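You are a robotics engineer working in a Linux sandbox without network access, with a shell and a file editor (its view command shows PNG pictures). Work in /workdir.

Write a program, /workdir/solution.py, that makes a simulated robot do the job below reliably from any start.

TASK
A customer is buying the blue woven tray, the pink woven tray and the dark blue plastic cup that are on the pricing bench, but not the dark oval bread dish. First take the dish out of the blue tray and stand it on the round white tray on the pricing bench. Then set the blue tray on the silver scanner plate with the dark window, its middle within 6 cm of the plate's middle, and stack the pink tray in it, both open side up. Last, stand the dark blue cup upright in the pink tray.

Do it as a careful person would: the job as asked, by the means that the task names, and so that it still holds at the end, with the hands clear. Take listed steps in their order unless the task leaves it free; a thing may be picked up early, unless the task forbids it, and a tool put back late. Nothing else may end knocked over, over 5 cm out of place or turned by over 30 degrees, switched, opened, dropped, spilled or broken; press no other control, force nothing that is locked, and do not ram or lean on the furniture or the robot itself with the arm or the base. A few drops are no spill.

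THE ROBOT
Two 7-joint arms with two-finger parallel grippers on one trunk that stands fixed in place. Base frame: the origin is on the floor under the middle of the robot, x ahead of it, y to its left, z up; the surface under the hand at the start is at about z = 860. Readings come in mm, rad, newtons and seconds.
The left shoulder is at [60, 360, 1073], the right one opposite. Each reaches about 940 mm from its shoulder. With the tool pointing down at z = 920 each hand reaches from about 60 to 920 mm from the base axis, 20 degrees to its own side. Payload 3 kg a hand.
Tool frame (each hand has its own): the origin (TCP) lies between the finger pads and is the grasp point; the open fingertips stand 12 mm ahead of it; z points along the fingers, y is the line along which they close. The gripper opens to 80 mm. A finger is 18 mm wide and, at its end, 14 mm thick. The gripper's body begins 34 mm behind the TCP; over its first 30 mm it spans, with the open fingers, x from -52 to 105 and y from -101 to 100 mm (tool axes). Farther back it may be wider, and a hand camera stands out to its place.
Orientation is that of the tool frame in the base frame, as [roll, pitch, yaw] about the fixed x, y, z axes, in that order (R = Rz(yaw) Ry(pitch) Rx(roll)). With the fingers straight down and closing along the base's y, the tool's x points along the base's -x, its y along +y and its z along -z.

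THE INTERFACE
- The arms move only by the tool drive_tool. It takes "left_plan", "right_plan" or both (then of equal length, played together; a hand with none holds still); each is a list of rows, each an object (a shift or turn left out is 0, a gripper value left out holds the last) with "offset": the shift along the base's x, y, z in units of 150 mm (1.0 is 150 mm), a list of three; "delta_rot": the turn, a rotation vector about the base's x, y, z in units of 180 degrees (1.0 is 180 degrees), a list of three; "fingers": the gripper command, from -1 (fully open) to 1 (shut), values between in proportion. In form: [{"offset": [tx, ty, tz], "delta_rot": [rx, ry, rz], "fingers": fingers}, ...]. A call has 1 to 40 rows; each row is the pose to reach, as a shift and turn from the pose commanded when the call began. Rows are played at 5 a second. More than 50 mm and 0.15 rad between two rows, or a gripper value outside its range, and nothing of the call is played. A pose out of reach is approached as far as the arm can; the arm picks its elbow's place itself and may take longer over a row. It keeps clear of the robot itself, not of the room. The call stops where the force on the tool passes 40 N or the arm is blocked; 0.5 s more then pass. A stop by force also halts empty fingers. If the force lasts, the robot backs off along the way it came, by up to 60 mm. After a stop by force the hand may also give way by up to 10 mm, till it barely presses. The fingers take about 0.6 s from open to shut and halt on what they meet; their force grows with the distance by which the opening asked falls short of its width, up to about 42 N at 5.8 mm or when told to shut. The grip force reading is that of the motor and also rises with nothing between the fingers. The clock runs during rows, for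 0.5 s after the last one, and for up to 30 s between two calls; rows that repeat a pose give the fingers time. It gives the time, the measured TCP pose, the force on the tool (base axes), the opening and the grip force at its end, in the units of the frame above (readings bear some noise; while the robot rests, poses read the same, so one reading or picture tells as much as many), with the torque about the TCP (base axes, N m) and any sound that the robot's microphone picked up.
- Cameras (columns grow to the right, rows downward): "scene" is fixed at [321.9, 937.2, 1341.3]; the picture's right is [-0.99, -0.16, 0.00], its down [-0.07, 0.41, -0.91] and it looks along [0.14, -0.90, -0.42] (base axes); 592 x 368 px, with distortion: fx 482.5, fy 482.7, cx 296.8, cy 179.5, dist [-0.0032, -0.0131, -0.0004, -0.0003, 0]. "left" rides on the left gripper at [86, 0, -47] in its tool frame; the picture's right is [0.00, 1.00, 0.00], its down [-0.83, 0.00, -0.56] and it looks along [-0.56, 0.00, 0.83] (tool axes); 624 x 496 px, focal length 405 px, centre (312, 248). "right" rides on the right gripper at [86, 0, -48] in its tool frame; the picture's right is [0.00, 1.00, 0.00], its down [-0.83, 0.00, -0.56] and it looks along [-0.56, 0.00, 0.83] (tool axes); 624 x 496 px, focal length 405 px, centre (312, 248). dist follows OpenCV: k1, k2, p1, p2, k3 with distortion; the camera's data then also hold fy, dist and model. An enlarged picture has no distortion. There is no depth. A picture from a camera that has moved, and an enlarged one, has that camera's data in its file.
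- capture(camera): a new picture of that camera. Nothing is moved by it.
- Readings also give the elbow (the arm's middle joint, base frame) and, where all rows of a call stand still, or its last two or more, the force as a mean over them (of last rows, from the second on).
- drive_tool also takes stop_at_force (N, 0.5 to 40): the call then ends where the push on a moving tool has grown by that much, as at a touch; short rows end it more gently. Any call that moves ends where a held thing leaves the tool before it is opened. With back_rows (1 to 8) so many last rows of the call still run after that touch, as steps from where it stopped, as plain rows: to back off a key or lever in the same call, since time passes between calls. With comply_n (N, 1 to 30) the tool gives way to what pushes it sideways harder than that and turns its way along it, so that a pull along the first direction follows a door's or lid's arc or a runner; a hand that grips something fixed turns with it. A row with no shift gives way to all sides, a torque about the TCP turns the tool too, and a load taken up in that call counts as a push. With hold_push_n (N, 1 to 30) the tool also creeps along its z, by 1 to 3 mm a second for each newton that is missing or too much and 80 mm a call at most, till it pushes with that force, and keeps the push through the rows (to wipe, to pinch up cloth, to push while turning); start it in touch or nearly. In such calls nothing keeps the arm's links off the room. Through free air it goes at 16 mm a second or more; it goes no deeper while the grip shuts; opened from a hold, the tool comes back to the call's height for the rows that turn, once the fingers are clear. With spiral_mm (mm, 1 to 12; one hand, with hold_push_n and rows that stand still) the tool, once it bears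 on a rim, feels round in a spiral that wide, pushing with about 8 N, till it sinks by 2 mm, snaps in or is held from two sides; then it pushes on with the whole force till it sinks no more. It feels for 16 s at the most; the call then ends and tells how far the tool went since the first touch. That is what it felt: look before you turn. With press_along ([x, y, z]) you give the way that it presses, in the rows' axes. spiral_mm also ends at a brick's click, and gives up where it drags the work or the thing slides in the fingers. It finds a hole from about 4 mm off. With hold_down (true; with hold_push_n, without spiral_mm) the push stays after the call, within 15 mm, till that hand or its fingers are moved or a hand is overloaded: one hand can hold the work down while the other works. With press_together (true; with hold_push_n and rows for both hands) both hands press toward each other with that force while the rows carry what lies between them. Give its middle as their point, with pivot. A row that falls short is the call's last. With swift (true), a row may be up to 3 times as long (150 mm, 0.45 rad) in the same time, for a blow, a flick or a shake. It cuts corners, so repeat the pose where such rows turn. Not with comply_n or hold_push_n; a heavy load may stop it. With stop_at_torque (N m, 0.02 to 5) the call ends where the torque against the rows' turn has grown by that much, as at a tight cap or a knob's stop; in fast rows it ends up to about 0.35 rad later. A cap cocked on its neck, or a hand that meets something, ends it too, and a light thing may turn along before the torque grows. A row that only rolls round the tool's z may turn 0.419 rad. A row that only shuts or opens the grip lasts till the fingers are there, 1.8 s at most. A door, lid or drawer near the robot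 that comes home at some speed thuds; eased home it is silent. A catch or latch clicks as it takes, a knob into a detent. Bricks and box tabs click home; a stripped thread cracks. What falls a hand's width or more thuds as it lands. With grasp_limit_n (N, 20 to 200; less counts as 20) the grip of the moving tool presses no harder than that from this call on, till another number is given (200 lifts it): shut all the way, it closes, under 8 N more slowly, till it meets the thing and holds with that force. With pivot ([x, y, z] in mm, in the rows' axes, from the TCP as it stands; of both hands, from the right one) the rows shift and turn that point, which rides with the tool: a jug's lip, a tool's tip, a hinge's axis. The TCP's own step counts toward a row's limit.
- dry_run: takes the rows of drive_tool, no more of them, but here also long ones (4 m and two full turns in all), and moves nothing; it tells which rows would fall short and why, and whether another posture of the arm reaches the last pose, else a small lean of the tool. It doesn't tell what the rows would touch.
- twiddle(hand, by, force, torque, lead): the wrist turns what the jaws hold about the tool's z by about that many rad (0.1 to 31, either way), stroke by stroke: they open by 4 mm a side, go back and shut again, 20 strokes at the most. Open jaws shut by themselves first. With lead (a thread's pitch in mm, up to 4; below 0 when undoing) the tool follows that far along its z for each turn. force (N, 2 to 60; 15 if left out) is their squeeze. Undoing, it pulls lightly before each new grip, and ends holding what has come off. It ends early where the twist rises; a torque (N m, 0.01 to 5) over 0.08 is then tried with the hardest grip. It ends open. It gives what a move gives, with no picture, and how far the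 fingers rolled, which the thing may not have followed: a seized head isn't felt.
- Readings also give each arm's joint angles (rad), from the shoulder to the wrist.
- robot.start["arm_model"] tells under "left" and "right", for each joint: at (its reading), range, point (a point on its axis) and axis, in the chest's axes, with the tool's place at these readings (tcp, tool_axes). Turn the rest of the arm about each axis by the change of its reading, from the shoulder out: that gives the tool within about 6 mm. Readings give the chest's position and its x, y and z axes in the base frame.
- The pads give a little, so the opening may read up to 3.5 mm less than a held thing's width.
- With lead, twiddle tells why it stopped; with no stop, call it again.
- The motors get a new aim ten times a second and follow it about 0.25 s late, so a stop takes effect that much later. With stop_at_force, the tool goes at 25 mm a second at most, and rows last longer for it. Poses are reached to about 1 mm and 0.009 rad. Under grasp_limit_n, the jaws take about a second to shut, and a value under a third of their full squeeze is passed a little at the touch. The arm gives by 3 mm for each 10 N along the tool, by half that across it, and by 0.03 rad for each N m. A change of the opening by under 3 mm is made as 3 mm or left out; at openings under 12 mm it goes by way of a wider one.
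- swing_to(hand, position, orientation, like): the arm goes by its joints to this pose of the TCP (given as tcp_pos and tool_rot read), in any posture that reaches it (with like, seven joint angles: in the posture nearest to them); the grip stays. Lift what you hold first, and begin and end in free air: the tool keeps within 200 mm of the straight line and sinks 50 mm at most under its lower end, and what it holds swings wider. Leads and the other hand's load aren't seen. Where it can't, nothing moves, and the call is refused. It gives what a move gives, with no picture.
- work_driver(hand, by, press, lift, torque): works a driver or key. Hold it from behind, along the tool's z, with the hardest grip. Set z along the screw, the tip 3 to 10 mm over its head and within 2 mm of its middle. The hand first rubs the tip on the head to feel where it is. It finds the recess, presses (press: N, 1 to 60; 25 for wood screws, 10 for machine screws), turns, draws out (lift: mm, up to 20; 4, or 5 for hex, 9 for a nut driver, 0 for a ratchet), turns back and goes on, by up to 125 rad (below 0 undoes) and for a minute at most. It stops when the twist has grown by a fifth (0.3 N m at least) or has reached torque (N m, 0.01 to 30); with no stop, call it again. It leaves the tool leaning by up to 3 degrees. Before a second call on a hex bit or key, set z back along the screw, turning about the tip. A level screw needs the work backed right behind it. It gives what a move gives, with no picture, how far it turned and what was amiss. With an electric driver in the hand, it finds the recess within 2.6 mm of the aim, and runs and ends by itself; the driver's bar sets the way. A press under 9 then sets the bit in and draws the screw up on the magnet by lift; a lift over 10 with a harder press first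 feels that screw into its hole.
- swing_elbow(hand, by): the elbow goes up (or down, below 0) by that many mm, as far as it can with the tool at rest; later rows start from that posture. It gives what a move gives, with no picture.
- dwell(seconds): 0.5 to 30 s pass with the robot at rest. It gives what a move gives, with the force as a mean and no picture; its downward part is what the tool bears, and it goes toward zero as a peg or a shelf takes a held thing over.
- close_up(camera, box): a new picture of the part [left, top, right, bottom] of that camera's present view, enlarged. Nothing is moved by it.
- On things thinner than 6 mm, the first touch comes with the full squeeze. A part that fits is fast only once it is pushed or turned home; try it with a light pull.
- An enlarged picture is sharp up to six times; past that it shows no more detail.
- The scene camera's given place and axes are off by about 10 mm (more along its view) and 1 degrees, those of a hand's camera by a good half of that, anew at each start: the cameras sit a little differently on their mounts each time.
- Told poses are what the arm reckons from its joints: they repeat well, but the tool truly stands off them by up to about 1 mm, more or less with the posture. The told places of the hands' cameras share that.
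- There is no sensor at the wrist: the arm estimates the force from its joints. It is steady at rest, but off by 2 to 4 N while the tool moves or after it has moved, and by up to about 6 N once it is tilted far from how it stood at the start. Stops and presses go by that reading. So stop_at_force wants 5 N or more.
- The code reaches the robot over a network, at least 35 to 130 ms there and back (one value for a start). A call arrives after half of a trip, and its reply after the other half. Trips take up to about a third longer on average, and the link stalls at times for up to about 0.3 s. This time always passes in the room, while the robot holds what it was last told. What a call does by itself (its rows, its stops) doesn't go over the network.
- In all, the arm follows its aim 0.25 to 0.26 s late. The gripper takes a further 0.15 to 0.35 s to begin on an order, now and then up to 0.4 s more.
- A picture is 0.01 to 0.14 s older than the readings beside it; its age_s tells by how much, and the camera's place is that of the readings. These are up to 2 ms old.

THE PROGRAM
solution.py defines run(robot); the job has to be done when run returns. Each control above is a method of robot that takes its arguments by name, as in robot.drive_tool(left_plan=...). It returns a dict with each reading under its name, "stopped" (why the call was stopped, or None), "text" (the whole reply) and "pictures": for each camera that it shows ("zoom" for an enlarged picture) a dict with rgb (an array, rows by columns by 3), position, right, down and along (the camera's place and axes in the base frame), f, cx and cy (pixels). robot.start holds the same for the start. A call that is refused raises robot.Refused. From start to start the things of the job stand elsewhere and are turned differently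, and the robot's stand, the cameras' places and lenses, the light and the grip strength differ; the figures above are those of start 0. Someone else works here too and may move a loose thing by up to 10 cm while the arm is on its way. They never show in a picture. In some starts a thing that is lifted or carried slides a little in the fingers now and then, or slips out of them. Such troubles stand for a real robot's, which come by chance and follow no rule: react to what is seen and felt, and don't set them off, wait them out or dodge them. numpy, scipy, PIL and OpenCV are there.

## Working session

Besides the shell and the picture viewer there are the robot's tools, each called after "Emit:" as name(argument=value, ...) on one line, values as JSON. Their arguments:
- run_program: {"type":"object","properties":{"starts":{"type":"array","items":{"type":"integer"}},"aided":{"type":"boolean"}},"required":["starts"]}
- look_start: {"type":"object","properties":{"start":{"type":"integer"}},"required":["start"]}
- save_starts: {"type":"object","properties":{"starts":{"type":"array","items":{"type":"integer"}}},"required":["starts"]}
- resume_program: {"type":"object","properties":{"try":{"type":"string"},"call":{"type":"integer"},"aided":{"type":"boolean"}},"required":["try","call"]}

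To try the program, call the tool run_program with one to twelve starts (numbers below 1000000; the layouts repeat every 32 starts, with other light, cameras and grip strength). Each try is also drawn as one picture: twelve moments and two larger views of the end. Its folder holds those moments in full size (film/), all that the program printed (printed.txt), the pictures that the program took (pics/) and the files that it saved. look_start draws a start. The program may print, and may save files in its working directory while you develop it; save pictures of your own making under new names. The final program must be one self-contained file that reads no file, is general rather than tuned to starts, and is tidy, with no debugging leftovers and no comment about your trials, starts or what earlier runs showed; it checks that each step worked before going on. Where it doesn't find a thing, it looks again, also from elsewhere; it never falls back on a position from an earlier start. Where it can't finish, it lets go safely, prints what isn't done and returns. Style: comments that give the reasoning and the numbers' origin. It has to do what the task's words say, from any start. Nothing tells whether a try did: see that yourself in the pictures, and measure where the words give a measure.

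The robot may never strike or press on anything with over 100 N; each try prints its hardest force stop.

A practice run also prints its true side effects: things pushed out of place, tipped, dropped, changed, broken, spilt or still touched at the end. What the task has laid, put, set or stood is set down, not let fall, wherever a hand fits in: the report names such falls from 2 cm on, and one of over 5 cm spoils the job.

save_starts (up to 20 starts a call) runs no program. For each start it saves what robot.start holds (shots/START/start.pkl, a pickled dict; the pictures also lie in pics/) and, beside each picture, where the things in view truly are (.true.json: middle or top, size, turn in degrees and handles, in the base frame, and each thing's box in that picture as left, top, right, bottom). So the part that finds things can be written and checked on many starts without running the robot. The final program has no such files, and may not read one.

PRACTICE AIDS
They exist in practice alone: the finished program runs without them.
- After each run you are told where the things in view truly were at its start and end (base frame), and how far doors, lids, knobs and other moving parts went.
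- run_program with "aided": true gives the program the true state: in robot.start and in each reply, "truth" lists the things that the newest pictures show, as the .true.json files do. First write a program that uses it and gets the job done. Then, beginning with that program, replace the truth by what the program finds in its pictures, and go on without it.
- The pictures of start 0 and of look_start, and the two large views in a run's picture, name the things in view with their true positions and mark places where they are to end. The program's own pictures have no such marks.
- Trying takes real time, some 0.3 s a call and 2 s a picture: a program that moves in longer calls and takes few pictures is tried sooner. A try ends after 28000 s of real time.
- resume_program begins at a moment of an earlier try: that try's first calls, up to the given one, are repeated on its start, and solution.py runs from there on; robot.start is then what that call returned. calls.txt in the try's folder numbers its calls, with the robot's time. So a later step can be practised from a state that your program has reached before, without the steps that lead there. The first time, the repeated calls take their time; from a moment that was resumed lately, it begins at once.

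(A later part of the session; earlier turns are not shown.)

```bash
cd /workdir; sed -n 1180,1582p solution.py
```

```text
        guesses = standing_guesses(sights, SHAPES[name], BENCH, AREA)
        fits = [self.fit(name, sights, self.standing_at(name, guess), STANDING, doubt=0.1) for guess in guesses]
        fits += [self.fit(name, sights, guess, ANY_POSE, doubt=0.25) for guess in guesses]
        best = max(fits, key=lambda fit: fit.support * (fit.shown > 0.3))
        if tilt_of(best.pose) > 2:   # from above, a steep lean looks much like a slight one
            fits += [self.fit(name, sights, SHAPES[name].tipped(best.pose, more), ANY_POSE, doubt=0.25)
                     for more in (5, 10, 15)]
        if name == "cup":   # it may lie on its side, or lean in a tray's corner
            tips = [np.r_[0, 0, 0, np.radians(45) * direction(yaw)] for yaw in range(0, 360, 45)]
            fits += [self.fit(name, sights, nudged(guess, tip, SHAPES[name].middle(guess)), ANY_POSE, doubt=0.2)
                     for guess in guesses for tip in tips]
            spots = [self.standing_at(name, guess) for guess in standing_guesses(sights, LYING_CUP, BENCH, AREA)]
            fits += [self.fit(name, sights, spot @ level_pose(0, 0, 0, yaw) @ ON_ITS_SIDE, FALLEN, doubt=0.1)
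                     for spot in spots for yaw in (0, 180)]
        return max(fits, key=lambda fit: fit.merit * convincing(fit) + fit.shown / 10)

    def update(self, views, held=None):
        """Bring the poses up to date, the tallest things first. Returns the names of those
        that are neither seen nor hidden at their last place."""
        doubtful, stacked = set(), self.is_done("pink")
        for name in ("cup", "dish", "pink", "blue", "round"):
            if name == held:
                continue
            last = self.poses.get(name)
            fit = None if last is None else self.check(name, views, last)
            if fit and fit.shown < 0.2 and not (name == "blue" and stacked and not self.is_done("pink")):
                continue   # out of sight: no news
            if not fit or fit.support < 0.8:
                other = self.search(name, views)
                if convincing(other) and not (fit and fit.merit > other.merit):
                    fit = other
            if fit and convincing(fit):
                self.poses[name] = fit.pose if last is None else turned_like(fit.pose, last, SHAPES[name].period)
            elif name == "blue" and stacked and "pink" in self.poses:
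                # Not to be seen, so it is still under the pink tray, wherever that was pushed.
                self.poses[name] = self.standing_at(name, self.poses["pink"])
            elif not fit or fit.shown > 0.3:
                doubtful.add(name)
                if fit and fit.support < 0.4:
                    del self.poses[name]
        return doubtful

    def shift_from(self, name, pose):
        """How far any part of a thing now is from where it was at that pose."""
        if name not in self.poses:
            return np.inf
        corners = SHAPES[name].corners
        return np.linalg.norm(place(pose, corners) - place(self.poses[name], corners), axis=1).max()

    def follow_grip(self, plan, tool, views, opening):
        """The tool's pose in the held thing's frame, or None if the thing is not seen in the fingers.

        Things sag and swing (rad) in the pinch and slide down (mm); mostly a little, but far once
        the pads are on the lip. The opening tells that more surely than a steep view does."""
        shape, sights, pinch = SHAPES[plan.name], self.sights(plan.name, views), tool[:3, 3]
        expected, hinge = tool @ np.linalg.inv(plan.held), np.sign(tool[2, 1]) * tool[:3, 0]
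        slid, fits = on_lip(plan.name, opening), []
        for sags, swings, slides in (((0, 0.07, -0.07), (0, 0.07, -0.07), (0,)),
                                     ((0, 0.25, 0.5, -0.2), np.linspace(-0.7, 0.7, 9), (0, 12, 24))):
            guesses = [nudged(expected, np.r_[0, 0, -slide, sag * hinge + swing * tool[:3, 1]], pinch)
                       for sag, swing, slide in itertools.product(sags, swings, slides)]
            fits += [fit_outline(sights, shape, guess, IN_GRIP, pivot=pinch) for guess in guesses]
            best = max(fits, key=lambda fit: fit.points * (1.15 if fit is fits[0] and not slid else 1))
            if best.support > 0.7 and not slid:
                break
        held = np.linalg.inv(best.pose) @ tool
        # Nothing slides upward.
        held[2, 3] = max(held[2, 3], shape.pinch[1] + LIP if slid else min(plan.held[2, 3], shape.pinch[1]))
        self.poses[plan.name] = tool @ np.linalg.inv(held)
        return held if best.support > 0.55 else None

    def is_done(self, name):
        """Whether a thing stands level where the task wants it."""
        if name not in self.poses or VESSEL.get(name, name) not in self.poses:
            return False
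        pose, below = self.poses[name], self.poses[VESSEL[name]] if name in VESSEL else self.plate
        x, y, z = np.abs(place(np.linalg.inv(below), pose[:3, 3]))
        in_place = {
            "dish": np.hypot(x, y) < 57,   # its foot (43 mm aside) is on the round tray's floor (100 mm)
            "blue": np.hypot(x, y) < 57,   # the task's 60 mm, less what vision may be off
            "pink": np.hypot(x, y) < 15 and abs(wrap(yaw_of(pose) - yaw_of(below), 180)) < 6,
            "cup": x < 120 and y < 80,     # on the tray's floor
        }[name]
        return in_place and z < NEST + 10 and tilt_of(pose) < 5


# ---------------------------------------------------------------- the job

STEPS = {
    "dish": "stand the bread dish on the round white tray",
    "blue": "set the blue tray on the scanner plate",
    "pink": "stack the pink tray in the blue one",
    "cup": "stand the cup in the pink tray",
}
TOUCH = 15.0    # N: well over the force reading's drift of 6 N, far under anything that harms
LANDING = 25.0  # N: that, and what it takes for a wall to turn in the pinch as its thing lands
ROUNDS = 16     # four moves do the job; the rest is for putting aside and for setbacks


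class Setback(Exception):
    """Something did not go as planned; a new survey decides how to go on."""


def overview(hand, middle):
    """From 600 mm up a picture spans 920 mm, so the two hands cover the counter between them.

    The hand is not sent further out than 440 mm, where the arm is nearly straight at this height."""
    eye = np.array([min(middle[0] - 320, 440), middle[1] + 100 + 300 * SIDE[hand], 1460])
    return looking_at(eye, (middle[0] - 140, eye[1], BENCH), 0)


def watching(hand, point, busy=()):
    """Looking at a point from the hand's own side, 330 mm clear of the places where the other is busy."""
    side = SIDE[hand]
    y = side * (max(side * spot[1] for spot in (point, *busy)) + 330)
    return looking_at(np.array([np.clip(point[0] - 150, 330, 500), np.clip(y, -600, 500), 1420]), point, -50 * side)


def lookout(plan):
    """Where the free hand waits and watches the goal."""
    return watching(OTHER[plan.hand], plan.goal[:3, 3], [plan.pick[:3, 3]])


def way_in(plan):
    """Over all things, then down to where the fingers point at the grip."""
    return [in_air(plan.hand, backed_off(plan.pick)), backed_off(plan.pick)]


class Job:
    """Looks, plans and moves until all steps are seen to be done."""

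    def __init__(self, robot):
        self.arms = Arms(robot)
        self.scene = None
        self.failed = []        # picks that have ended in a setback since the last good move
        self.to_redo = set()    # things to be set down anew, even if they are in place
        self.trail = []         # the way that the held thing has come

    # ---- looking

    def look_from(self, poses):
        """Take empty hands to these poses and return their views."""
        if not self.arms.move_both({hand: [pose] for hand, pose in poses.items()}, opening=80):
            for hand, pose in poses.items():   # one arm's trouble has halted both
                if not self.arms.move(hand, [pose], opening=80):
                    self.arms.reset_posture(hand)
                    self.arms.move(hand, [pose], opening=80)
        for hand in poses:
            self.arms.true_up(hand)
        return [self.arms.look(hand) for hand in poses]

    def find_window(self):
        """The plate's window, sought in front of the robot and then further round."""
        for middle in ((760, -100), (850, 100), (850, -250), (620, 0)):
            views = self.look_from({hand: overview(hand, middle) for hand in HANDS})
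            fit = fit_window(views, AREA)
            if fit.shown > 0.6 and fit.support > 0.7:
                return level_pose(*fit.pose[:2, 3], PLATE_TOP, wrap(yaw_of(fit.pose), 180))
        raise Setback("the scanner plate is not to be seen")

    def calibrate_camera(self, hand, window, asides):
        """Show a camera the window from afar and from two bearings; returns the plate's pose.

        The window is seen off the picture's middle, which tells the camera's roll from its own turn."""
        middle, views = window[:3, 3], []
        for aside, askance in zip(asides, (-110, 110)):
            bearing = heading(middle - SHOULDER[hand]) + aside * SIDE[hand]
            point = middle + askance * SIDE[hand] * direction(bearing + 90)
            poses = [looking_at(middle - back * direction(bearing) + 330 * UP, point, bearing)
                     for back in range(230, 430, 20)]
            views += self.look_from({hand: next((p for p in poses if within_reach(hand, p)), poses[-1])})
        views += self.look_from({hand: overview(hand, middle)})
        self.arms.mount[hand], plate = calibrate(views, window)
        return plate

    def calibrate_cameras(self):
        """The plate's pose. Each camera finds it to about 1.5 mm; if they differ by more than
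        twice that, one was misled, and both look again from other bearings."""
        window = self.find_window()
        for asides in ((-35, 25), (-20, 35)):
            found = [self.calibrate_camera(hand, window, asides) for hand in HANDS]
            if apart(*found) < 4:
                break
        return blend(*found, 0.5)

    def survey(self):
        """Find all things afresh, looking again from elsewhere while one is missing."""
        scene, middle = self.scene, self.scene.plate[:3, 3]
        views = self.look_from({hand: overview(hand, middle) for hand in HANDS})
        for hand in filter(self.arms.is_wound_up, HANDS):
            self.arms.reset_posture(hand)
            self.arms.move(hand, [overview(hand, middle)])
        for offset in ((-150, 0), (-250, 400), (0, 300), None):
            if len(scene.poses) < len(SHAPES):
                scene.update(views)   # what stands in what is known only after a first pass
            doubtful = scene.update(views)
            if not (doubtful and offset):
                break
            views += self.look_from({hand: watching(hand, middle + (offset[0], offset[1] * SIDE[hand], 0))
                                     for hand in HANDS})
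        scene.poses = {name: pose for name, pose in scene.poses.items() if name not in doubtful}

    def look_round(self, held=None):
        """Update the scene from where the hands are; given the plan of a held thing, return its grip."""
        arms = self.arms
        views = [arms.look(hand) for hand in HANDS]
        grip = held and self.scene.follow_grip(held, arms.measured(held.hand), views, arms.opening(held.hand))
        if held and grip is None:
            raise Setback(f"the {SHAPES[held.name].label} is not where the fingers should hold it")
        self.scene.update(views, held=held and held.name)
        return grip

    # ---- one move of one thing

    def choose(self, name):
        """The best plan for a step that the arm can follow.

        A pick within 40 mm and 45 degrees of one that has failed costs more, so another is tried."""
        for needed in (name, VESSEL.get(name, name)):
            if needed not in self.scene.poses:
                raise Setback(f"the {SHAPES[needed].label} is not to be seen")

        def cost(option):
            pick = option[2].pick
            return option[0] + 1.5 * sum(apart(pick, old) < 40 and np.linalg.norm(rotation_between(pick, old)) < 0.8
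                                         for old in self.failed)

        stacked = name == "blue" and self.scene.is_done("pink")
        for choices in (drag_choices,) if stacked else (direct_choices, halfway_choices):
            for _, planner, plan in sorted(choices(name, self.scene.plate, self.scene.poses), key=cost):
                route = planner.route(plan, planner.pose)
                if not route:
                    continue
                keys = [*way_in(plan), plan.pick, *route[:-1:len(route) // 20 + 1], route[-1], plan.put]
                if self.arms.can_follow(plan.hand, lookout(plan), keys):
                    return plan, planner.target
        raise Setback(f"no clear grip on the {SHAPES[name].label} is in reach")

    def pick_up(self, plan):
        """Go in along the fingers, grip and lift. Anything may be moved meanwhile, so look twice:
        on arrival, and with the fingertips (12 mm ahead of the TCP) as far again over the rim."""
        arms, scene, hand, name = self.arms, self.scene, plan.hand, plan.name
        label, planned = SHAPES[name].label, dict(scene.poses)
        arms.move_both({hand: way_in(plan)[:1], OTHER[hand]: [lookout(plan)]})   # the lookout may fall short
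        if arms.reading["stopped"] or not arms.move(hand, way_in(plan), opening=plan.grip.opening):
            raise Setback(f"the hand was stopped on its way to the {label}")
        for distance in (SHAPES[name].height - SHAPES[name].pinch[1] + 24, 0):
            self.look_round()
            for other, pose in planned.items():
                # Two sightings of a thing at rest agree within 12 mm. Where setbacks go on, they do
                # not, and the closer look has to count.
                if scene.shift_from(other, pose) > 12 * (1 + len(self.failed)):
                    raise Setback(f"the {SHAPES[other].label} is no longer where it was")
            pick = scene.poses[name] @ np.linalg.inv(planned[name]) @ plan.pick
            if not arms.move(hand, [backed_off(pick, distance)], GENTLE, stop_at_force=TOUCH):
                raise Setback(f"the fingers met something at the {label}")
        arms.set_fingers(hand, 0, grasp_limit_n=plan.grip.force)
        if not arms.holds(hand):
            raise Setback(f"the fingers missed the {label}")
        self.trail = [pick]
        drawn = backed_off(scene.poses[name] @ plan.held, plan.grip.draw)
        self.move_held(plan, [drawn] * (plan.grip.draw > 0) + [shifted(drawn, plan.grip.lift * UP)], SLOW)

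    def move_held(self, plan, keys, pace, may_end_short=0.0, **options):
        """Move a held thing, and make sure that it is still held and has arrived."""
        arms, label = self.arms, SHAPES[plan.name].label
        arms.move(plan.hand, keys, pace, **options)
        if not arms.holds(plan.hand):
            raise Setback(f"the {label} slipped out of the fingers")
        left = [np.linalg.norm(key[:3, 3] - arms.aim[plan.hand][:3, 3]) for key in keys]
        self.trail += keys[:np.argmin(left) + 1]
        if left[-1] > may_end_short + 5:
            raise Setback(f"the {label} was held up on its way")

    def carry(self, plan, route):
        """Follow a route in stages of 80 mm; False as soon as the opening tells that the thing has
        slid or sagged, for a tray that hangs from its lip would sweep the bench."""
        width = self.arms.opening(plan.hand)
        for stage in range(0, len(route), 4):
            self.arms.raise_elbow(plan.hand)
            self.move_held(plan, route[stage:stage + 4], GENTLE)
            if abs(self.arms.opening(plan.hand) - width) > 0.8:
                return False
        return True

    def bring(self, plan, target):
        """Carry the held thing over its goal, looking again at both after every long way."""
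        scene, name = self.scene, plan.name
        for _ in range(8):
            known = dict(scene.poses)
            plan = replace(plan, cost=0, pick=self.arms.aim[plan.hand], held=self.look_round(plan))
            if VESSEL.get(name, name) not in scene.poses and not target.aside:
                raise Setback(f"the {SHAPES[VESSEL[name]].label} is no longer where it was")
            poses = {**known, **scene.poses}
            target = replace(target, goals=[(0, plan.goal)]) if target.aside else target_for(name, scene.plate, poses)
            ways = onward_choices(scene.plate, poses, plan, target)
            if not ways:
                break
            _, target, plan, route = min(ways, key=lambda way: way[0])
            if self.carry(plan, route) and apart(plan.arrival, poses[name]) <= NEAR:
                return plan
        raise Setback(f"there is no clear way for the {SHAPES[name].label}")

    def set_down(self, plan):
        """Lower the held thing onto its goal and let go."""
        carrying = plan.arrival @ plan.held
        # Roll as late as the gripper's low corner allows: it rises 1.7 mm a degree.
        roll = np.degrees(np.linalg.norm(rotation_between(carrying, plan.put)))
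        low = shifted(carrying, (plan.put[2, 3] - carrying[2, 3] + 1.7 * roll + PRESS) * UP)
        # A thing that has slid down in the pinch lands early, and after a stop the hand yields 10 mm.
        self.move_held(plan, [low] + densify(plan.hand, low, [plan.put], CREEP), SLOW,
                       may_end_short=20, stop_at_force=LANDING)
        self.let_go(plan, carrying)
        self.scene.poses[plan.name] = plan.goal

    def drag(self, plan):
        """Slide the stack to its goal, with the pinched side 3 mm up to pass the plate's edge."""
        end = plan.goal @ plan.held
        raised = [shifted(pose, 3 * UP) for pose in (self.arms.aim[plan.hand], end)]
        self.move_held(plan, raised + [end], CREEP, stop_at_force=LANDING)
        self.let_go(plan, end)
        self.scene.poses.update(blue=plan.goal, pink=shifted(plan.goal, NEST * UP))

    def put_back(self, plan):
        """Return the held thing the way it came or, if that fails, lower it onto what is under it.

        From its lip a tray hangs 70 mm lower than the way had room for."""
        arms, scene, hand, name = self.arms, self.scene, plan.hand, plan.name
        rest, to_thing = self.trail[0], np.linalg.inv(plan.held)
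        lift = 70 * UP * on_lip(name, arms.opening(hand))
        if not arms.move(hand, [shifted(pose, lift) for pose in [arms.aim[hand]] + self.trail[:0:-1]], GENTLE):
            room = Room(scene.plate, {other: pose for other, pose in scene.poses.items() if other != name})
            rest = shifted(arms.aim[hand], room.rise(place(arms.aim[hand] @ to_thing, SHAPES[name].skin)) * UP)
        if arms.holds(hand):
            arms.move(hand, [rest], SLOW, stop_at_force=LANDING)
        scene.poses[name] = rest @ to_thing

    def let_go(self, plan, along):
        """Open and leave along the wall, so that the rim cannot catch on the outer pad."""
        arms, hand = self.arms, plan.hand
        arms.set_fingers(hand, plan.grip.opening)
        arms.move(hand, [shifted(arms.aim[hand], -BACK_OFF * along[:3, 2])], GENTLE)
        arms.move(hand, [in_air(hand, arms.aim[hand])])

    def move_thing(self, plan, target):
        """Carry out a plan. Whatever happens, the hand ends empty and above all things."""
        try:
            self.pick_up(plan)
            if plan.grip is DRAG:
                self.drag(plan)
            else:
                self.set_down(self.bring(plan, target))
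        except (Setback, self.arms.robot.Refused):
            self.failed.append(plan.pick)
            self.to_redo.add(plan.name)
            if self.arms.holds(plan.hand) and plan.grip is not DRAG:
                self.put_back(plan)
            self.let_go(plan, self.arms.aim[plan.hand])
            raise
        self.failed.clear()

    # ---- the whole

    def is_done(self, name):
        return self.scene is not None and self.scene.is_done(name)

    def to_do(self):
        """The steps not seen to be done. What fell into its place is set down again properly,
        except for the pink tray, which no finger can take out of the blue one."""
        return [name for name in STEPS if not self.is_done(name) or name in self.to_redo - {"pink"}]

    def work(self):
        """Take the first open step, survey, and so on, until none is left or nothing more helps."""
        self.scene = Scene(self.calibrate_cameras())
        self.survey()
        idle = 0    # rounds on end in which there was nothing to try
        earlier = {"blue": "dish", "pink": "blue"}
        for _ in range(ROUNDS):
            if not self.to_do() or idle == 3:
                return
            name, idle = self.to_do()[0], idle + 1
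            self.to_redo.discard(name)
            try:
                choice = self.choose(name)
                idle = 0
                self.move_thing(*choice)
            except (Setback, self.arms.robot.Refused) as setback:
                print(f"Setback: {setback}.")
            if idle == 2 and name in earlier:
                # What was set down before may have been pushed so that it leaves the hand no room.
                self.to_redo.add(earlier.pop(name))
            self.survey()


def run(robot):
    """Do the job, and tell what is left undone."""
    job = Job(robot)
    try:
        job.work()
    except (Setback, robot.Refused) as reason:
        print(f"Stopped: {reason}.")
    undone = [step for name, step in STEPS.items() if not job.is_done(name)]
    print(f"Not done: {'; '.join(undone)}." if undone else "All done.")
```

Emit:
run_program(starts=[360,361,362,363,364,365,366,367,368,369,370,371])

```text
start 360: the program ran to its end; ended at 219 s after 157 calls; force stops 0; side effects: none; picture: runs/061_start360/film.png
truly, at the start (base frame, mm): bread dish middle [550.0, -410.0, 898.0], turned 0.0 degrees; round tray middle [400.0, -100.0, 876.0], turned -90.0 degrees; woven tray middle [550.0, -410.0, 891.0], turned -90.0 degrees; scanner plate top [710.0, -100.0, 862.0], turned -90.0 degrees; woven tray middle [585.0, 401.0, 891.0], turned -99.0 degrees; plastic cup middle [351.0, 141.0, 910.0], turned -56.0 degrees; new tray top [585.0, 401.0, 864.0], turned -99.0 degrees; print key middle [863.0, -428.0, 949.0], slid to -0.0 (shut 0.0, open 3.0); ticket printer middle [915.0, -390.0, 902.0], turned -90.0 degrees; printer lid middle [966.0, -390.0, 958.0], turned to -0.0 degrees (shut 0.0, open 95.0)
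truly, at the end (base frame, mm): bread dish middle [384.0, -98.0, 897.0], turned 90.0 degrees; round tray middle [400.0, -100.0, 876.0], turned -90.0 degrees; woven tray middle [722.0, -100.0, 894.0], turned 0.0 degrees; scanner plate top [710.0, -100.0, 862.0], turned -90.0 degrees; woven tray middle [723.0, -99.0, 899.0], turned 180.0 degrees; plastic cup middle [724.0, -99.0, 922.0], turned -2.0 degrees; new tray top [723.0, -99.0, 872.0], turned 180.0 degrees
truly, parts that move: print key slides from 0 (shut) to 3 (open) mm: -0 at the start, -0 to -0 on the way, -0 at the end; printer lid turns from 0 (shut) to 95 (open) degrees: -0 at the start, -0 to -0 on the way, -0 at the end; barcode scanner trigger turns from 0 (shut) to 12 (open) degrees: -0 at the start, -0 to -0 on the way, -0 at the end; price checker switch turns from -12 (shut) to 12 (open) degrees: 12 at the start, 12 to 12 on the way, 12 at the end; clear key slides from 0 (shut) to 3 (open) mm: -0 at the start, -0 to -0 on the way, -0 at the end
Setback: the dark blue cup is no longer where it was.
All done.

start 361: the program ran to its end; ended at 202 s after 145 calls; force stops 0; side effects: none; picture: runs/061_start361/film.png
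truly, at the start (base frame, mm): bread dish middle [600.0, -410.0, 898.0], turned 0.0 degrees; round tray middle [490.0, 0.0, 876.0], turned 80.0 degrees; woven tray middle [600.0, -410.0, 891.0], turned -90.0 degrees; scanner plate top [760.0, -100.0, 862.0], turned -90.0 degrees; woven tray middle [637.0, 388.0, 891.0], turned -6.0 degrees; plastic cup middle [383.0, 305.0, 910.0], turned 22.0 degrees; new tray top [637.0, 388.0, 864.0], turned -6.0 degrees
truly, at the end (base frame, mm): bread dish middle [469.0, 2.0, 897.0], turned 90.0 degrees; round tray middle [490.0, 0.0, 876.0], turned 80.0 degrees; woven tray middle [812.0, -85.0, 893.0], turned 0.0 degrees; scanner plate top [760.0, -100.0, 862.0], turned -90.0 degrees; woven tray middle [812.0, -85.0, 898.0], turned 0.0 degrees; plastic cup middle [763.0, -39.0, 921.0], turned 81.0 degrees; new tray top [812.0, -85.0, 871.0], turned 0.0 degrees
truly, parts that move: barcode scanner trigger turns from 0 (shut) to 12 (open) degrees: -0 at the start, -0 to -0 on the way, -0 at the end; price checker switch turns from -12 (shut) to 12 (open) degrees: 12 at the start, 12 to 12 on the way, 12 at the end; clear key slides from 0 (shut) to 3 (open) mm: -0 at the start, -0 to -0 on the way, -0 at the end; print key slides from 0 (shut) to 3 (open) mm: -0 at the start, -0 to -0 on the way, -0 at the end; printer lid turns from 0 (shut) to 95 (open) degrees: -0 at the start, -0 to -0 on the way, -0 at the end; top label chest drawer slides from 0 (shut) to 655 (open) mm: 0 at the start, 0 to 0 on the way, 0 at the end; second label chest drawer slides from 0 (shut) to 655 (open) mm: 0 at the start, 0 to 0 on the way, 0 at the end
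All done.

start 362: the program ran to its end; ended at 207 s after 153 calls; force stops 0; side effects: none; picture: runs/061_start362/film.png
truly, at the start (base frame, mm): bread dish middle [550.0, -410.0, 898.0], turned 0.0 degrees; round tray middle [365.0, -74.0, 876.0], turned 6.0 degrees; woven tray middle [550.0, -410.0, 891.0], turned -90.0 degrees; scanner plate top [710.0, -100.0, 862.0], turned -90.0 degrees; woven tray middle [666.0, 352.0, 891.0], turned 14.0 degrees; plastic cup middle [354.0, 263.0, 910.0], turned 139.0 degrees; new tray top [666.0, 352.0, 864.0], turned 14.0 degrees; barcode scanner trigger middle [956.0, 75.0, 985.0], turned to -0.0 degrees (shut 0.0, open 12.0); promotion sticker middle [592.0, -595.0, 861.0], turned -94.0 degrees; barcode scanner middle [990.0, 75.0, 956.0], turned -90.0 degrees
truly, at the end (base frame, mm): bread dish middle [360.0, -73.0, 897.0], turned 90.0 degrees; round tray middle [365.0, -74.0, 876.0], turned 6.0 degrees; woven tray middle [693.0, -101.0, 893.0], turned 0.0 degrees; scanner plate top [710.0, -100.0, 862.0], turned -90.0 degrees; woven tray middle [693.0, -101.0, 898.0], turned 0.0 degrees; plastic cup middle [695.0, -99.0, 921.0], turned 139.0 degrees; new tray top [693.0, -101.0, 871.0], turned 0.0 degrees
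truly, parts that move: barcode scanner trigger turns from 0 (shut) to 12 (open) degrees: -0 at the start, -0 to -0 on the way, -0 at the end; price checker switch turns from -12 (shut) to 12 (open) degrees: 12 at the start, 12 to 12 on the way, 12 at the end; print key slides from 0 (shut) to 3 (open) mm: -0 at the start, -0 to -0 on the way, -0 at the end; printer lid turns from 0 (shut) to 95 (open) degrees: -0 at the start, -0 to -0 on the way, -0 at the end; clear key slides from 0 (shut) to 3 (open) mm: -0 at the start, -0 to -0 on the way, -0 at the end; left stock cupboard door turns from 0 (shut) to 108 (open) degrees: 0 at the start, 0 to 0 on the way, 0 at the end; top label chest drawer slides from 0 (shut) to 655 (open) mm: 0 at the start, 0 to 0 on the way, 0 at the end; second label chest drawer slides from 0 (shut) to 655 (open) mm: 0 at the start, 0 to 0 on the way, 0 at the end
Setback: the dark blue cup is no longer where it was.
All done.

start 363: the program ran to its end; ended at 198 s after 143 calls; force stops 0; side effects: none; picture: runs/061_start363/film.png
truly, at the start (base frame, mm): bread dish middle [550.0, -410.0, 898.0], turned 0.0 degrees; round tray middle [396.0, -44.0, 876.0], turned -79.0 degrees; woven tray middle [550.0, -410.0, 891.0], turned -90.0 degrees; scanner plate top [710.0, -100.0, 862.0], turned -90.0 degrees; woven tray middle [697.0, 382.0, 891.0], turned -163.0 degrees; plastic cup middle [370.0, 240.0, 910.0], turned -79.0 degrees; new tray top [697.0, 382.0, 864.0], turned -163.0 degrees; print key middle [863.0, -428.0, 949.0], slid to -0.0 (shut 0.0, open 3.0); top label chest drawer middle [594.0, 417.0, 741.0], slid to 0.0 (shut 0.0, open 655.0); ticket printer middle [915.0, -390.0, 902.0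], turned -90.0 degrees
truly, at the end (base frame, mm): bread dish middle [383.0, -42.0, 897.0], turned 90.0 degrees; round tray middle [396.0, -44.0, 876.0], turned -79.0 degrees; woven tray middle [720.0, -84.0, 894.0], turned -6.0 degrees; scanner plate top [710.0, -100.0, 862.0], turned -90.0 degrees; woven tray middle [721.0, -84.0, 899.0], turned 174.0 degrees; plastic cup middle [722.0, -84.0, 922.0], turned -54.0 degrees; new tray top [721.0, -84.0, 872.0], turned 174.0 degrees
truly, parts that move: print key slides from 0 (shut) to 3 (open) mm: -0 at the start, -0 to -0 on the way, -0 at the end; top label chest drawer slides from 0 (shut) to 655 (open) mm: 0 at the start, 0 to 0 on the way, 0 at the end; barcode scanner trigger turns from 0 (shut) to 12 (open) degrees: -0 at the start, -0 to -0 on the way, -0 at the end; price checker switch turns from -12 (shut) to 12 (open) degrees: 12 at the start, 12 to 12 on the way, 12 at the end; clear key slides from 0 (shut) to 3 (open) mm: -0 at the start, -0 to -0 on the way, -0 at the end; printer lid turns from 0 (shut) to 95 (open) degrees: -0 at the start, -0 to -0 on the way, -0 at the end; second label chest drawer slides from 0 (shut) to 655 (open) mm: 0 at the start, 0 to 0 on the way, 0 at the end; third label chest drawer slides from 0 (shut) to 655 (open) mm: 0 at the start, 0 to 0 on the way, 0 at the end
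All done.

start 364: the program ran to its end; ended at 279 s after 191 calls; force stops 0; side effects: none; picture: runs/061_start364/film.png
truly, at the start (base frame, mm): bread dish middle [500.0, -460.0, 898.0], turned 0.0 degrees; round tray middle [350.0, -150.0, 876.0], turned -90.0 degrees; woven tray middle [500.0, -460.0, 891.0], turned -90.0 degrees; scanner plate top [660.0, -150.0, 862.0], turned -90.0 degrees; woven tray middle [542.0, 423.0, 891.0], turned 113.0 degrees; plastic cup middle [306.0, 139.0, 910.0], turned 131.0 degrees; new tray top [542.0, 423.0, 864.0], turned 113.0 degrees; barcode scanner trigger middle [906.0, 25.0, 985.0], turned to -0.0 degrees (shut 0.0, open 12.0); lid middle [955.0, 200.0, 1027.0], turned -80.0 degrees; barcode scanner middle [940.0, 25.0, 956.0], turned -90.0 degrees; glass storage jar middle [955.0, 200.0, 942.0], turned -80.0 degrees; print key middle [813.0, -478.0, 949.0], slid to -0.0 (shut 0.0, open 3.0)
truly, at the end (base frame, mm): bread dish middle [333.0, -148.0, 897.0], turned 90.0 degrees; round tray middle [350.0, -150.0, 876.0], turned -90.0 degrees; woven tray middle [660.0, -149.0, 894.0], turned -173.0 degrees; scanner plate top [660.0, -150.0, 862.0], turned -90.0 degrees; woven tray middle [660.0, -149.0, 899.0], turned 7.0 degrees; plastic cup middle [659.0, -149.0, 922.0], turned 179.0 degrees; new tray top [660.0, -149.0, 872.0], turned 7.0 degrees
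truly, parts that move: barcode scanner trigger turns from 0 (shut) to 12 (open) degrees: -0 at the start, -0 to -0 on the way, -0 at the end; print key slides from 0 (shut) to 3 (open) mm: -0 at the start, -0 to -0 on the way, -0 at the end; price checker switch turns from -12 (shut) to 12 (open) degrees: 12 at the start, 12 to 12 on the way, 12 at the end; clear key slides from 0 (shut) to 3 (open) mm: -0 at the start, -0 to -0 on the way, -0 at the end; printer lid turns from 0 (shut) to 95 (open) degrees: -0 at the start, -0 to -0 on the way, -0 at the end
Setback: the blue tray slipped out of the fingers.
Setback: the dark blue cup slipped out of the fingers.
All done.

start 365: the program ran to its end; ended at 215 s after 154 calls; force stops 0; side effects: none; picture: runs/061_start365/film.png
truly, at the start (base frame, mm): bread dish middle [500.0, -410.0, 898.0], turned 0.0 degrees; round tray middle [423.0, -101.0, 877.0], turned 75.0 degrees; woven tray middle [500.0, -410.0, 891.0], turned -90.0 degrees; scanner plate top [660.0, -100.0, 862.0], turned -90.0 degrees; woven tray middle [482.0, 441.0, 891.0], turned 114.0 degrees; plastic cup middle [286.0, 147.0, 910.0], turned 59.0 degrees; new tray top [482.0, 441.0, 864.0], turned 114.0 degrees; print key middle [813.0, -428.0, 949.0], slid to -0.0 (shut 0.0, open 3.0); printer lid middle [916.0, -390.0, 958.0], turned to -0.0 degrees (shut 0.0, open 95.0); ticket printer middle [865.0, -390.0, 902.0], turned -90.0 degrees; barcode scanner trigger middle [906.0, 75.0, 985.0], turned to -0.0 degrees (shut 0.0, open 12.0); promotion sticker middle [542.0, -595.0, 861.0], turned -94.0 degrees; label roll middle [904.0, -390.0, 910.0], turned -90.0 degrees; barcode scanner middle [940.0, 75.0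, 956.0], turned -90.0 degrees; backing card middle [540.0, -630.0, 860.0], turned -94.0 degrees; delivery docket middle [700.0, -630.0, 860.0], turned -86.0 degrees
truly, at the end (base frame, mm): bread dish middle [402.0, -100.0, 898.0], turned 90.0 degrees; round tray middle [423.0, -101.0, 877.0], turned 75.0 degrees; woven tray middle [681.0, -83.0, 894.0], turned -173.0 degrees; scanner plate top [660.0, -100.0, 862.0], turned -90.0 degrees; woven tray middle [681.0, -83.0, 899.0], turned 7.0 degrees; plastic cup middle [681.0, -83.0, 922.0], turned 95.0 degrees; new tray top [681.0, -83.0, 872.0], turned 7.0 degrees
truly, parts that move: print key slides from 0 (shut) to 3 (open) mm: -0 at the start, -0 to -0 on the way, -0 at the end; printer lid turns from 0 (shut) to 95 (open) degrees: -0 at the start, -0 to -0 on the way, -0 at the end; barcode scanner trigger turns from 0 (shut) to 12 (open) degrees: -0 at the start, -0 to -0 on the way, -0 at the end; price checker switch turns from -12 (shut) to 12 (open) degrees: 12 at the start, 12 to 12 on the way, 12 at the end; clear key slides from 0 (shut) to 3 (open) mm: -0 at the start, -0 to -0 on the way, -0 at the end; top label chest drawer slides from 0 (shut) to 655 (open) mm: 0 at the start, 0 to 0 on the way, 0 at the end; second label chest drawer slides from 0 (shut) to 655 (open) mm: 0 at the start, 0 to 0 on the way, 0 at the end; third label chest drawer slides from 0 (shut) to 655 (open) mm: 0 at the start, 0 to 0 on the way, 0 at the end
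All done.

start 366: the program ran to its end; ended at 232 s after 152 calls; force stops 0; side effects: none; picture: runs/061_start366/film.png
truly, at the start (base frame, mm): bread dish middle [600.0, -360.0, 898.0], turned 0.0 degrees; round tray middle [486.0, -70.0, 876.0], turned 93.0 degrees; woven tray middle [600.0, -360.0, 891.0], turned -90.0 degrees; scanner plate top [760.0, -50.0, 862.0], turned -90.0 degrees; woven tray middle [668.0, 473.0, 891.0], turned 159.0 degrees; plastic cup middle [379.0, 432.0, 910.0], turned 41.0 degrees; new tray top [668.0, 473.0, 864.0], turned 159.0 degrees
truly, at the end (base frame, mm): bread dish middle [464.0, -70.0, 897.0], turned 90.0 degrees; round tray middle [486.0, -70.0, 876.0], turned 93.0 degrees; woven tray middle [810.0, -49.0, 894.0], turned 180.0 degrees; scanner plate top [760.0, -50.0, 862.0], turned -90.0 degrees; woven tray middle [811.0, -49.0, 898.0], turned 180.0 degrees; plastic cup middle [759.0, -5.0, 921.0], turned 39.0 degrees; new tray top [811.0, -49.0, 871.0], turned 180.0 degrees
truly, parts that move: barcode scanner trigger turns from 0 (shut) to 12 (open) degrees: -0 at the start, -0 to -0 on the way, -0 at the end; price checker switch turns from -12 (shut) to 12 (open) degrees: 12 at the start, 12 to 12 on the way, 12 at the end; print key slides from 0 (shut) to 3 (open) mm: -0 at the start, -0 to -0 on the way, -0 at the end; printer lid turns from 0 (shut) to 95 (open) degrees: -0 at the start, -0 to -0 on the way, -0 at the end; clear key slides from 0 (shut) to 3 (open) mm: -0 at the start, -0 to -0 on the way, -0 at the end; top label chest drawer slides from 0 (shut) to 655 (open) mm: 0 at the start, 0 to 0 on the way, 0 at the end; second label chest drawer slides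 from 0 (shut) to 655 (open) mm: 0 at the start, 0 to 0 on the way, 0 at the end
All done.

start 367: the program ran to its end; ended at 223 s after 156 calls; force stops 0; side effects: none; picture: runs/061_start367/film.png
truly, at the start (base frame, mm): bread dish middle [550.0, -460.0, 898.0], turned 0.0 degrees; round tray middle [468.0, -119.0, 877.0], turned -18.0 degrees; woven tray middle [550.0, -460.0, 891.0], turned -90.0 degrees; scanner plate top [710.0, -150.0, 862.0], turned -90.0 degrees; woven tray middle [619.0, 345.0, 891.0], turned -170.0 degrees; plastic cup middle [310.0, 200.0, 910.0], turned 85.0 degrees; new tray top [619.0, 345.0, 864.0], turned -170.0 degrees; print key middle [863.0, -478.0, 949.0], slid to -0.0 (shut 0.0, open 3.0)
truly, at the end (base frame, mm): bread dish middle [445.0, -117.0, 898.0], turned 90.0 degrees; round tray middle [468.0, -119.0, 877.0], turned -18.0 degrees; woven tray middle [759.0, -150.0, 894.0], turned 179.0 degrees; scanner plate top [710.0, -150.0, 862.0], turned -90.0 degrees; woven tray middle [759.0, -151.0, 898.0], turned 179.0 degrees; plastic cup middle [756.0, -149.0, 921.0], turned 86.0 degrees; new tray top [759.0, -151.0, 871.0], turned 179.0 degrees
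truly, parts that move: print key slides from 0 (shut) to 3 (open) mm: -0 at the start, -0 to -0 on the way, -0 at the end; barcode scanner trigger turns from 0 (shut) to 12 (open) degrees: -0 at the start, -0 to -0 on the way, -0 at the end; price checker switch turns from -12 (shut) to 12 (open) degrees: 12 at the start, 12 to 12 on the way, 12 at the end; clear key slides from 0 (shut) to 3 (open) mm: -0 at the start, -0 to -0 on the way, -0 at the end; printer lid turns from 0 (shut) to 95 (open) degrees: -0 at the start, -0 to -0 on the way, -0 at the end; top label chest drawer slides from 0 (shut) to 655 (open) mm: 0 at the start, 0 to 0 on the way, 0 at the end; second label chest drawer slides from 0 (shut) to 655 (open) mm: 0 at the start, 0 to 0 on the way, 0 at the end
Setback: the dark blue cup is no longer where it was.
All done.

start 368: the program ran to its end; ended at 318 s after 231 calls; force stops 0; side effects: none; picture: runs/061_start368/film.png
truly, at the start (base frame, mm): bread dish middle [550.0, -360.0, 898.0], turned 0.0 degrees; round tray middle [400.0, -50.0, 876.0], turned -90.0 degrees; woven tray middle [550.0, -360.0, 891.0], turned -90.0 degrees; scanner plate top [710.0, -50.0, 862.0], turned -90.0 degrees; woven tray middle [695.0, 464.0, 891.0], turned 23.0 degrees; plastic cup middle [361.0, 335.0, 910.0], turned 135.0 degrees; new tray top [695.0, 464.0, 864.0], turned 23.0 degrees
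truly, at the end (base frame, mm): bread dish middle [384.0, -49.0, 897.0], turned 90.0 degrees; round tray middle [400.0, -50.0, 876.0], turned -90.0 degrees; woven tray middle [721.0, -50.0, 894.0], turned 0.0 degrees; scanner plate top [710.0, -50.0, 862.0], turned -90.0 degrees; woven tray middle [721.0, -50.0, 898.0], turned 0.0 degrees; plastic cup middle [721.0, -51.0, 921.0], turned 129.0 degrees; new tray top [721.0, -50.0, 871.0], turned 0.0 degrees
truly, parts that move: barcode scanner trigger turns from 0 (shut) to 12 (open) degrees: -0 at the start, -0 to -0 on the way, -0 at the end; price checker switch turns from -12 (shut) to 12 (open) degrees: 12 at the start, 12 to 12 on the way, 12 at the end; clear key slides from 0 (shut) to 3 (open) mm: -0 at the start, -0 to -0 on the way, -0 at the end; print key slides from 0 (shut) to 3 (open) mm: -0 at the start, -0 to -0 on the way, -0 at the end; printer lid turns from 0 (shut) to 95 (open) degrees: -0 at the start, -0 to -0 on the way, -0 at the end; left stock cupboard door turns from 0 (shut) to 108 (open) degrees: 0 at the start, 0 to 0 on the way, 0 at the end
Setback: the blue tray slipped out of the fingers.
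Setback: the dark blue cup slipped out of the fingers.
Setback: the dark blue cup slipped out of the fingers.
All done.

start 369: the program ran to its end; ended at 193 s after 146 calls; force stops 0; side effects: none; picture: runs/061_start369/film.png
truly, at the start (base frame, mm): bread dish middle [600.0, -360.0, 898.0], turned 0.0 degrees; round tray middle [440.0, 34.0, 876.0], turned 87.0 degrees; woven tray middle [600.0, -360.0, 891.0], turned -90.0 degrees; scanner plate top [760.0, -50.0, 862.0], turned -90.0 degrees; woven tray middle [709.0, 428.0, 891.0], turned 158.0 degrees; plastic cup middle [443.0, 375.0, 910.0], turned 81.0 degrees; new tray top [709.0, 428.0, 864.0], turned 158.0 degrees
truly, at the end (base frame, mm): bread dish middle [431.0, 35.0, 897.0], turned 90.0 degrees; round tray middle [440.0, 34.0, 876.0], turned 87.0 degrees; woven tray middle [772.0, -49.0, 894.0], turned -165.0 degrees; scanner plate top [760.0, -50.0, 862.0], turned -90.0 degrees; woven tray middle [772.0, -50.0, 898.0], turned -165.0 degrees; plastic cup middle [748.0, -55.0, 921.0], turned 66.0 degrees; new tray top [772.0, -50.0, 871.0], turned -165.0 degrees
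truly, parts that move: barcode scanner trigger turns from 0 (shut) to 12 (open) degrees: -0 at the start, -0 to -0 on the way, -0 at the end; price checker switch turns from -12 (shut) to 12 (open) degrees: 12 at the start, 12 to 12 on the way, 12 at the end; print key slides from 0 (shut) to 3 (open) mm: -0 at the start, -0 to -0 on the way, -0 at the end; printer lid turns from 0 (shut) to 95 (open) degrees: -0 at the start, -0 to -0 on the way, -0 at the end; clear key slides from 0 (shut) to 3 (open) mm: -0 at the start, -0 to -0 on the way, -0 at the end; top label chest drawer slides from 0 (shut) to 655 (open) mm: 0 at the start, 0 to 0 on the way, 0 at the end; second label chest drawer slides from 0 (shut) to 655 (open) mm: 0 at the start, 0 to 0 on the way, 0 at the end; third label chest drawer slides from 0 (shut) to 655 (open) mm: 0 at the start, 0 to 0 on the way, 0 at the end
All done.

start 370: the program ran to its end; ended at 203 s after 146 calls; force stops 0; side effects: none; picture: runs/061_start370/film.png
truly, at the start (base frame, mm): bread dish middle [650.0, -310.0, 898.0], turned 0.0 degrees; round tray middle [467.0, 1.0, 876.0], turned -15.0 degrees; woven tray middle [650.0, -310.0, 891.0], turned -90.0 degrees; scanner plate top [810.0, 0.0, 862.0], turned -90.0 degrees; woven tray middle [785.0, 448.0, 891.0], turned -69.0 degrees; plastic cup middle [452.0, 370.0, 910.0], turned -116.0 degrees; new tray top [785.0, 448.0, 864.0], turned -69.0 degrees; promotion sticker middle [692.0, -495.0, 861.0], turned -94.0 degrees
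truly, at the end (base frame, mm): bread dish middle [461.0, 3.0, 897.0], turned 90.0 degrees; round tray middle [467.0, 1.0, 876.0], turned -15.0 degrees; woven tray middle [792.0, 1.0, 894.0], turned 0.0 degrees; scanner plate top [810.0, 0.0, 862.0], turned -90.0 degrees; woven tray middle [792.0, 1.0, 898.0], turned 0.0 degrees; plastic cup middle [766.0, 0.0, 921.0], turned -117.0 degrees; new tray top [792.0, 1.0, 871.0], turned 0.0 degrees
truly, parts that move: barcode scanner trigger turns from 0 (shut) to 12 (open) degrees: -0 at the start, -0 to -0 on the way, -0 at the end; price checker switch turns from -12 (shut) to 12 (open) degrees: 12 at the start, 12 to 12 on the way, 12 at the end; clear key slides from 0 (shut) to 3 (open) mm: -0 at the start, -0 to -0 on the way, -0 at the end; print key slides from 0 (shut) to 3 (open) mm: -0 at the start, -0 to -0 on the way, -0 at the end; printer lid turns from 0 (shut) to 95 (open) degrees: -0 at the start, -0 to -0 on the way, -0 at the end; left stock cupboard door turns from 0 (shut) to 108 (open) degrees: 0 at the start, 0 to 0 on the way, 0 at the end; top label chest drawer slides from 0 (shut) to 655 (open) mm: 0 at the start, 0 to 0 on the way, 0 at the end; second label chest drawer slides from 0 (shut) to 655 (open) mm: 0 at the start, 0 to 0 on the way, 0 at the end
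All done.

start 371: the program ran to its end; ended at 201 s after 147 calls; force stops 0; side effects: none; picture: runs/061_start371/film.png
truly, at the start (base frame, mm): bread dish middle [550.0, -410.0, 898.0], turned 0.0 degrees; round tray middle [407.0, -117.0, 876.0], turned 95.0 degrees; woven tray middle [550.0, -410.0, 891.0], turned -90.0 degrees; scanner plate top [710.0, -100.0, 862.0], turned -90.0 degrees; woven tray middle [603.0, 447.0, 891.0], turned -145.0 degrees; plastic cup middle [294.0, 151.0, 910.0], turned -170.0 degrees; new tray top [603.0, 447.0, 864.0], turned -145.0 degrees; barcode scanner trigger middle [956.0, 75.0, 985.0], turned to -0.0 degrees (shut 0.0, open 12.0)
truly, at the end (base frame, mm): bread dish middle [388.0, -117.0, 897.0], turned 90.0 degrees; round tray middle [407.0, -117.0, 876.0], turned 95.0 degrees; woven tray middle [721.0, -84.0, 894.0], turned -173.0 degrees; scanner plate top [710.0, -100.0, 862.0], turned -90.0 degrees; woven tray middle [721.0, -84.0, 898.0], turned -173.0 degrees; plastic cup middle [721.0, -84.0, 921.0], turned -104.0 degrees; new tray top [721.0, -84.0, 871.0], turned -173.0 degrees
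truly, parts that move: barcode scanner trigger turns from 0 (shut) to 12 (open) degrees: -0 at the start, -0 to -0 on the way, -0 at the end; price checker switch turns from -12 (shut) to 12 (open) degrees: 12 at the start, 12 to 12 on the way, 12 at the end; clear key slides from 0 (shut) to 3 (open) mm: -0 at the start, -0 to -0 on the way, -0 at the end; print key slides from 0 (shut) to 3 (open) mm: -0 at the start, -0 to -0 on the way, -0 at the end; printer lid turns from 0 (shut) to 95 (open) degrees: -0 at the start, -0 to -0 on the way, -0 at the end
All done.
```

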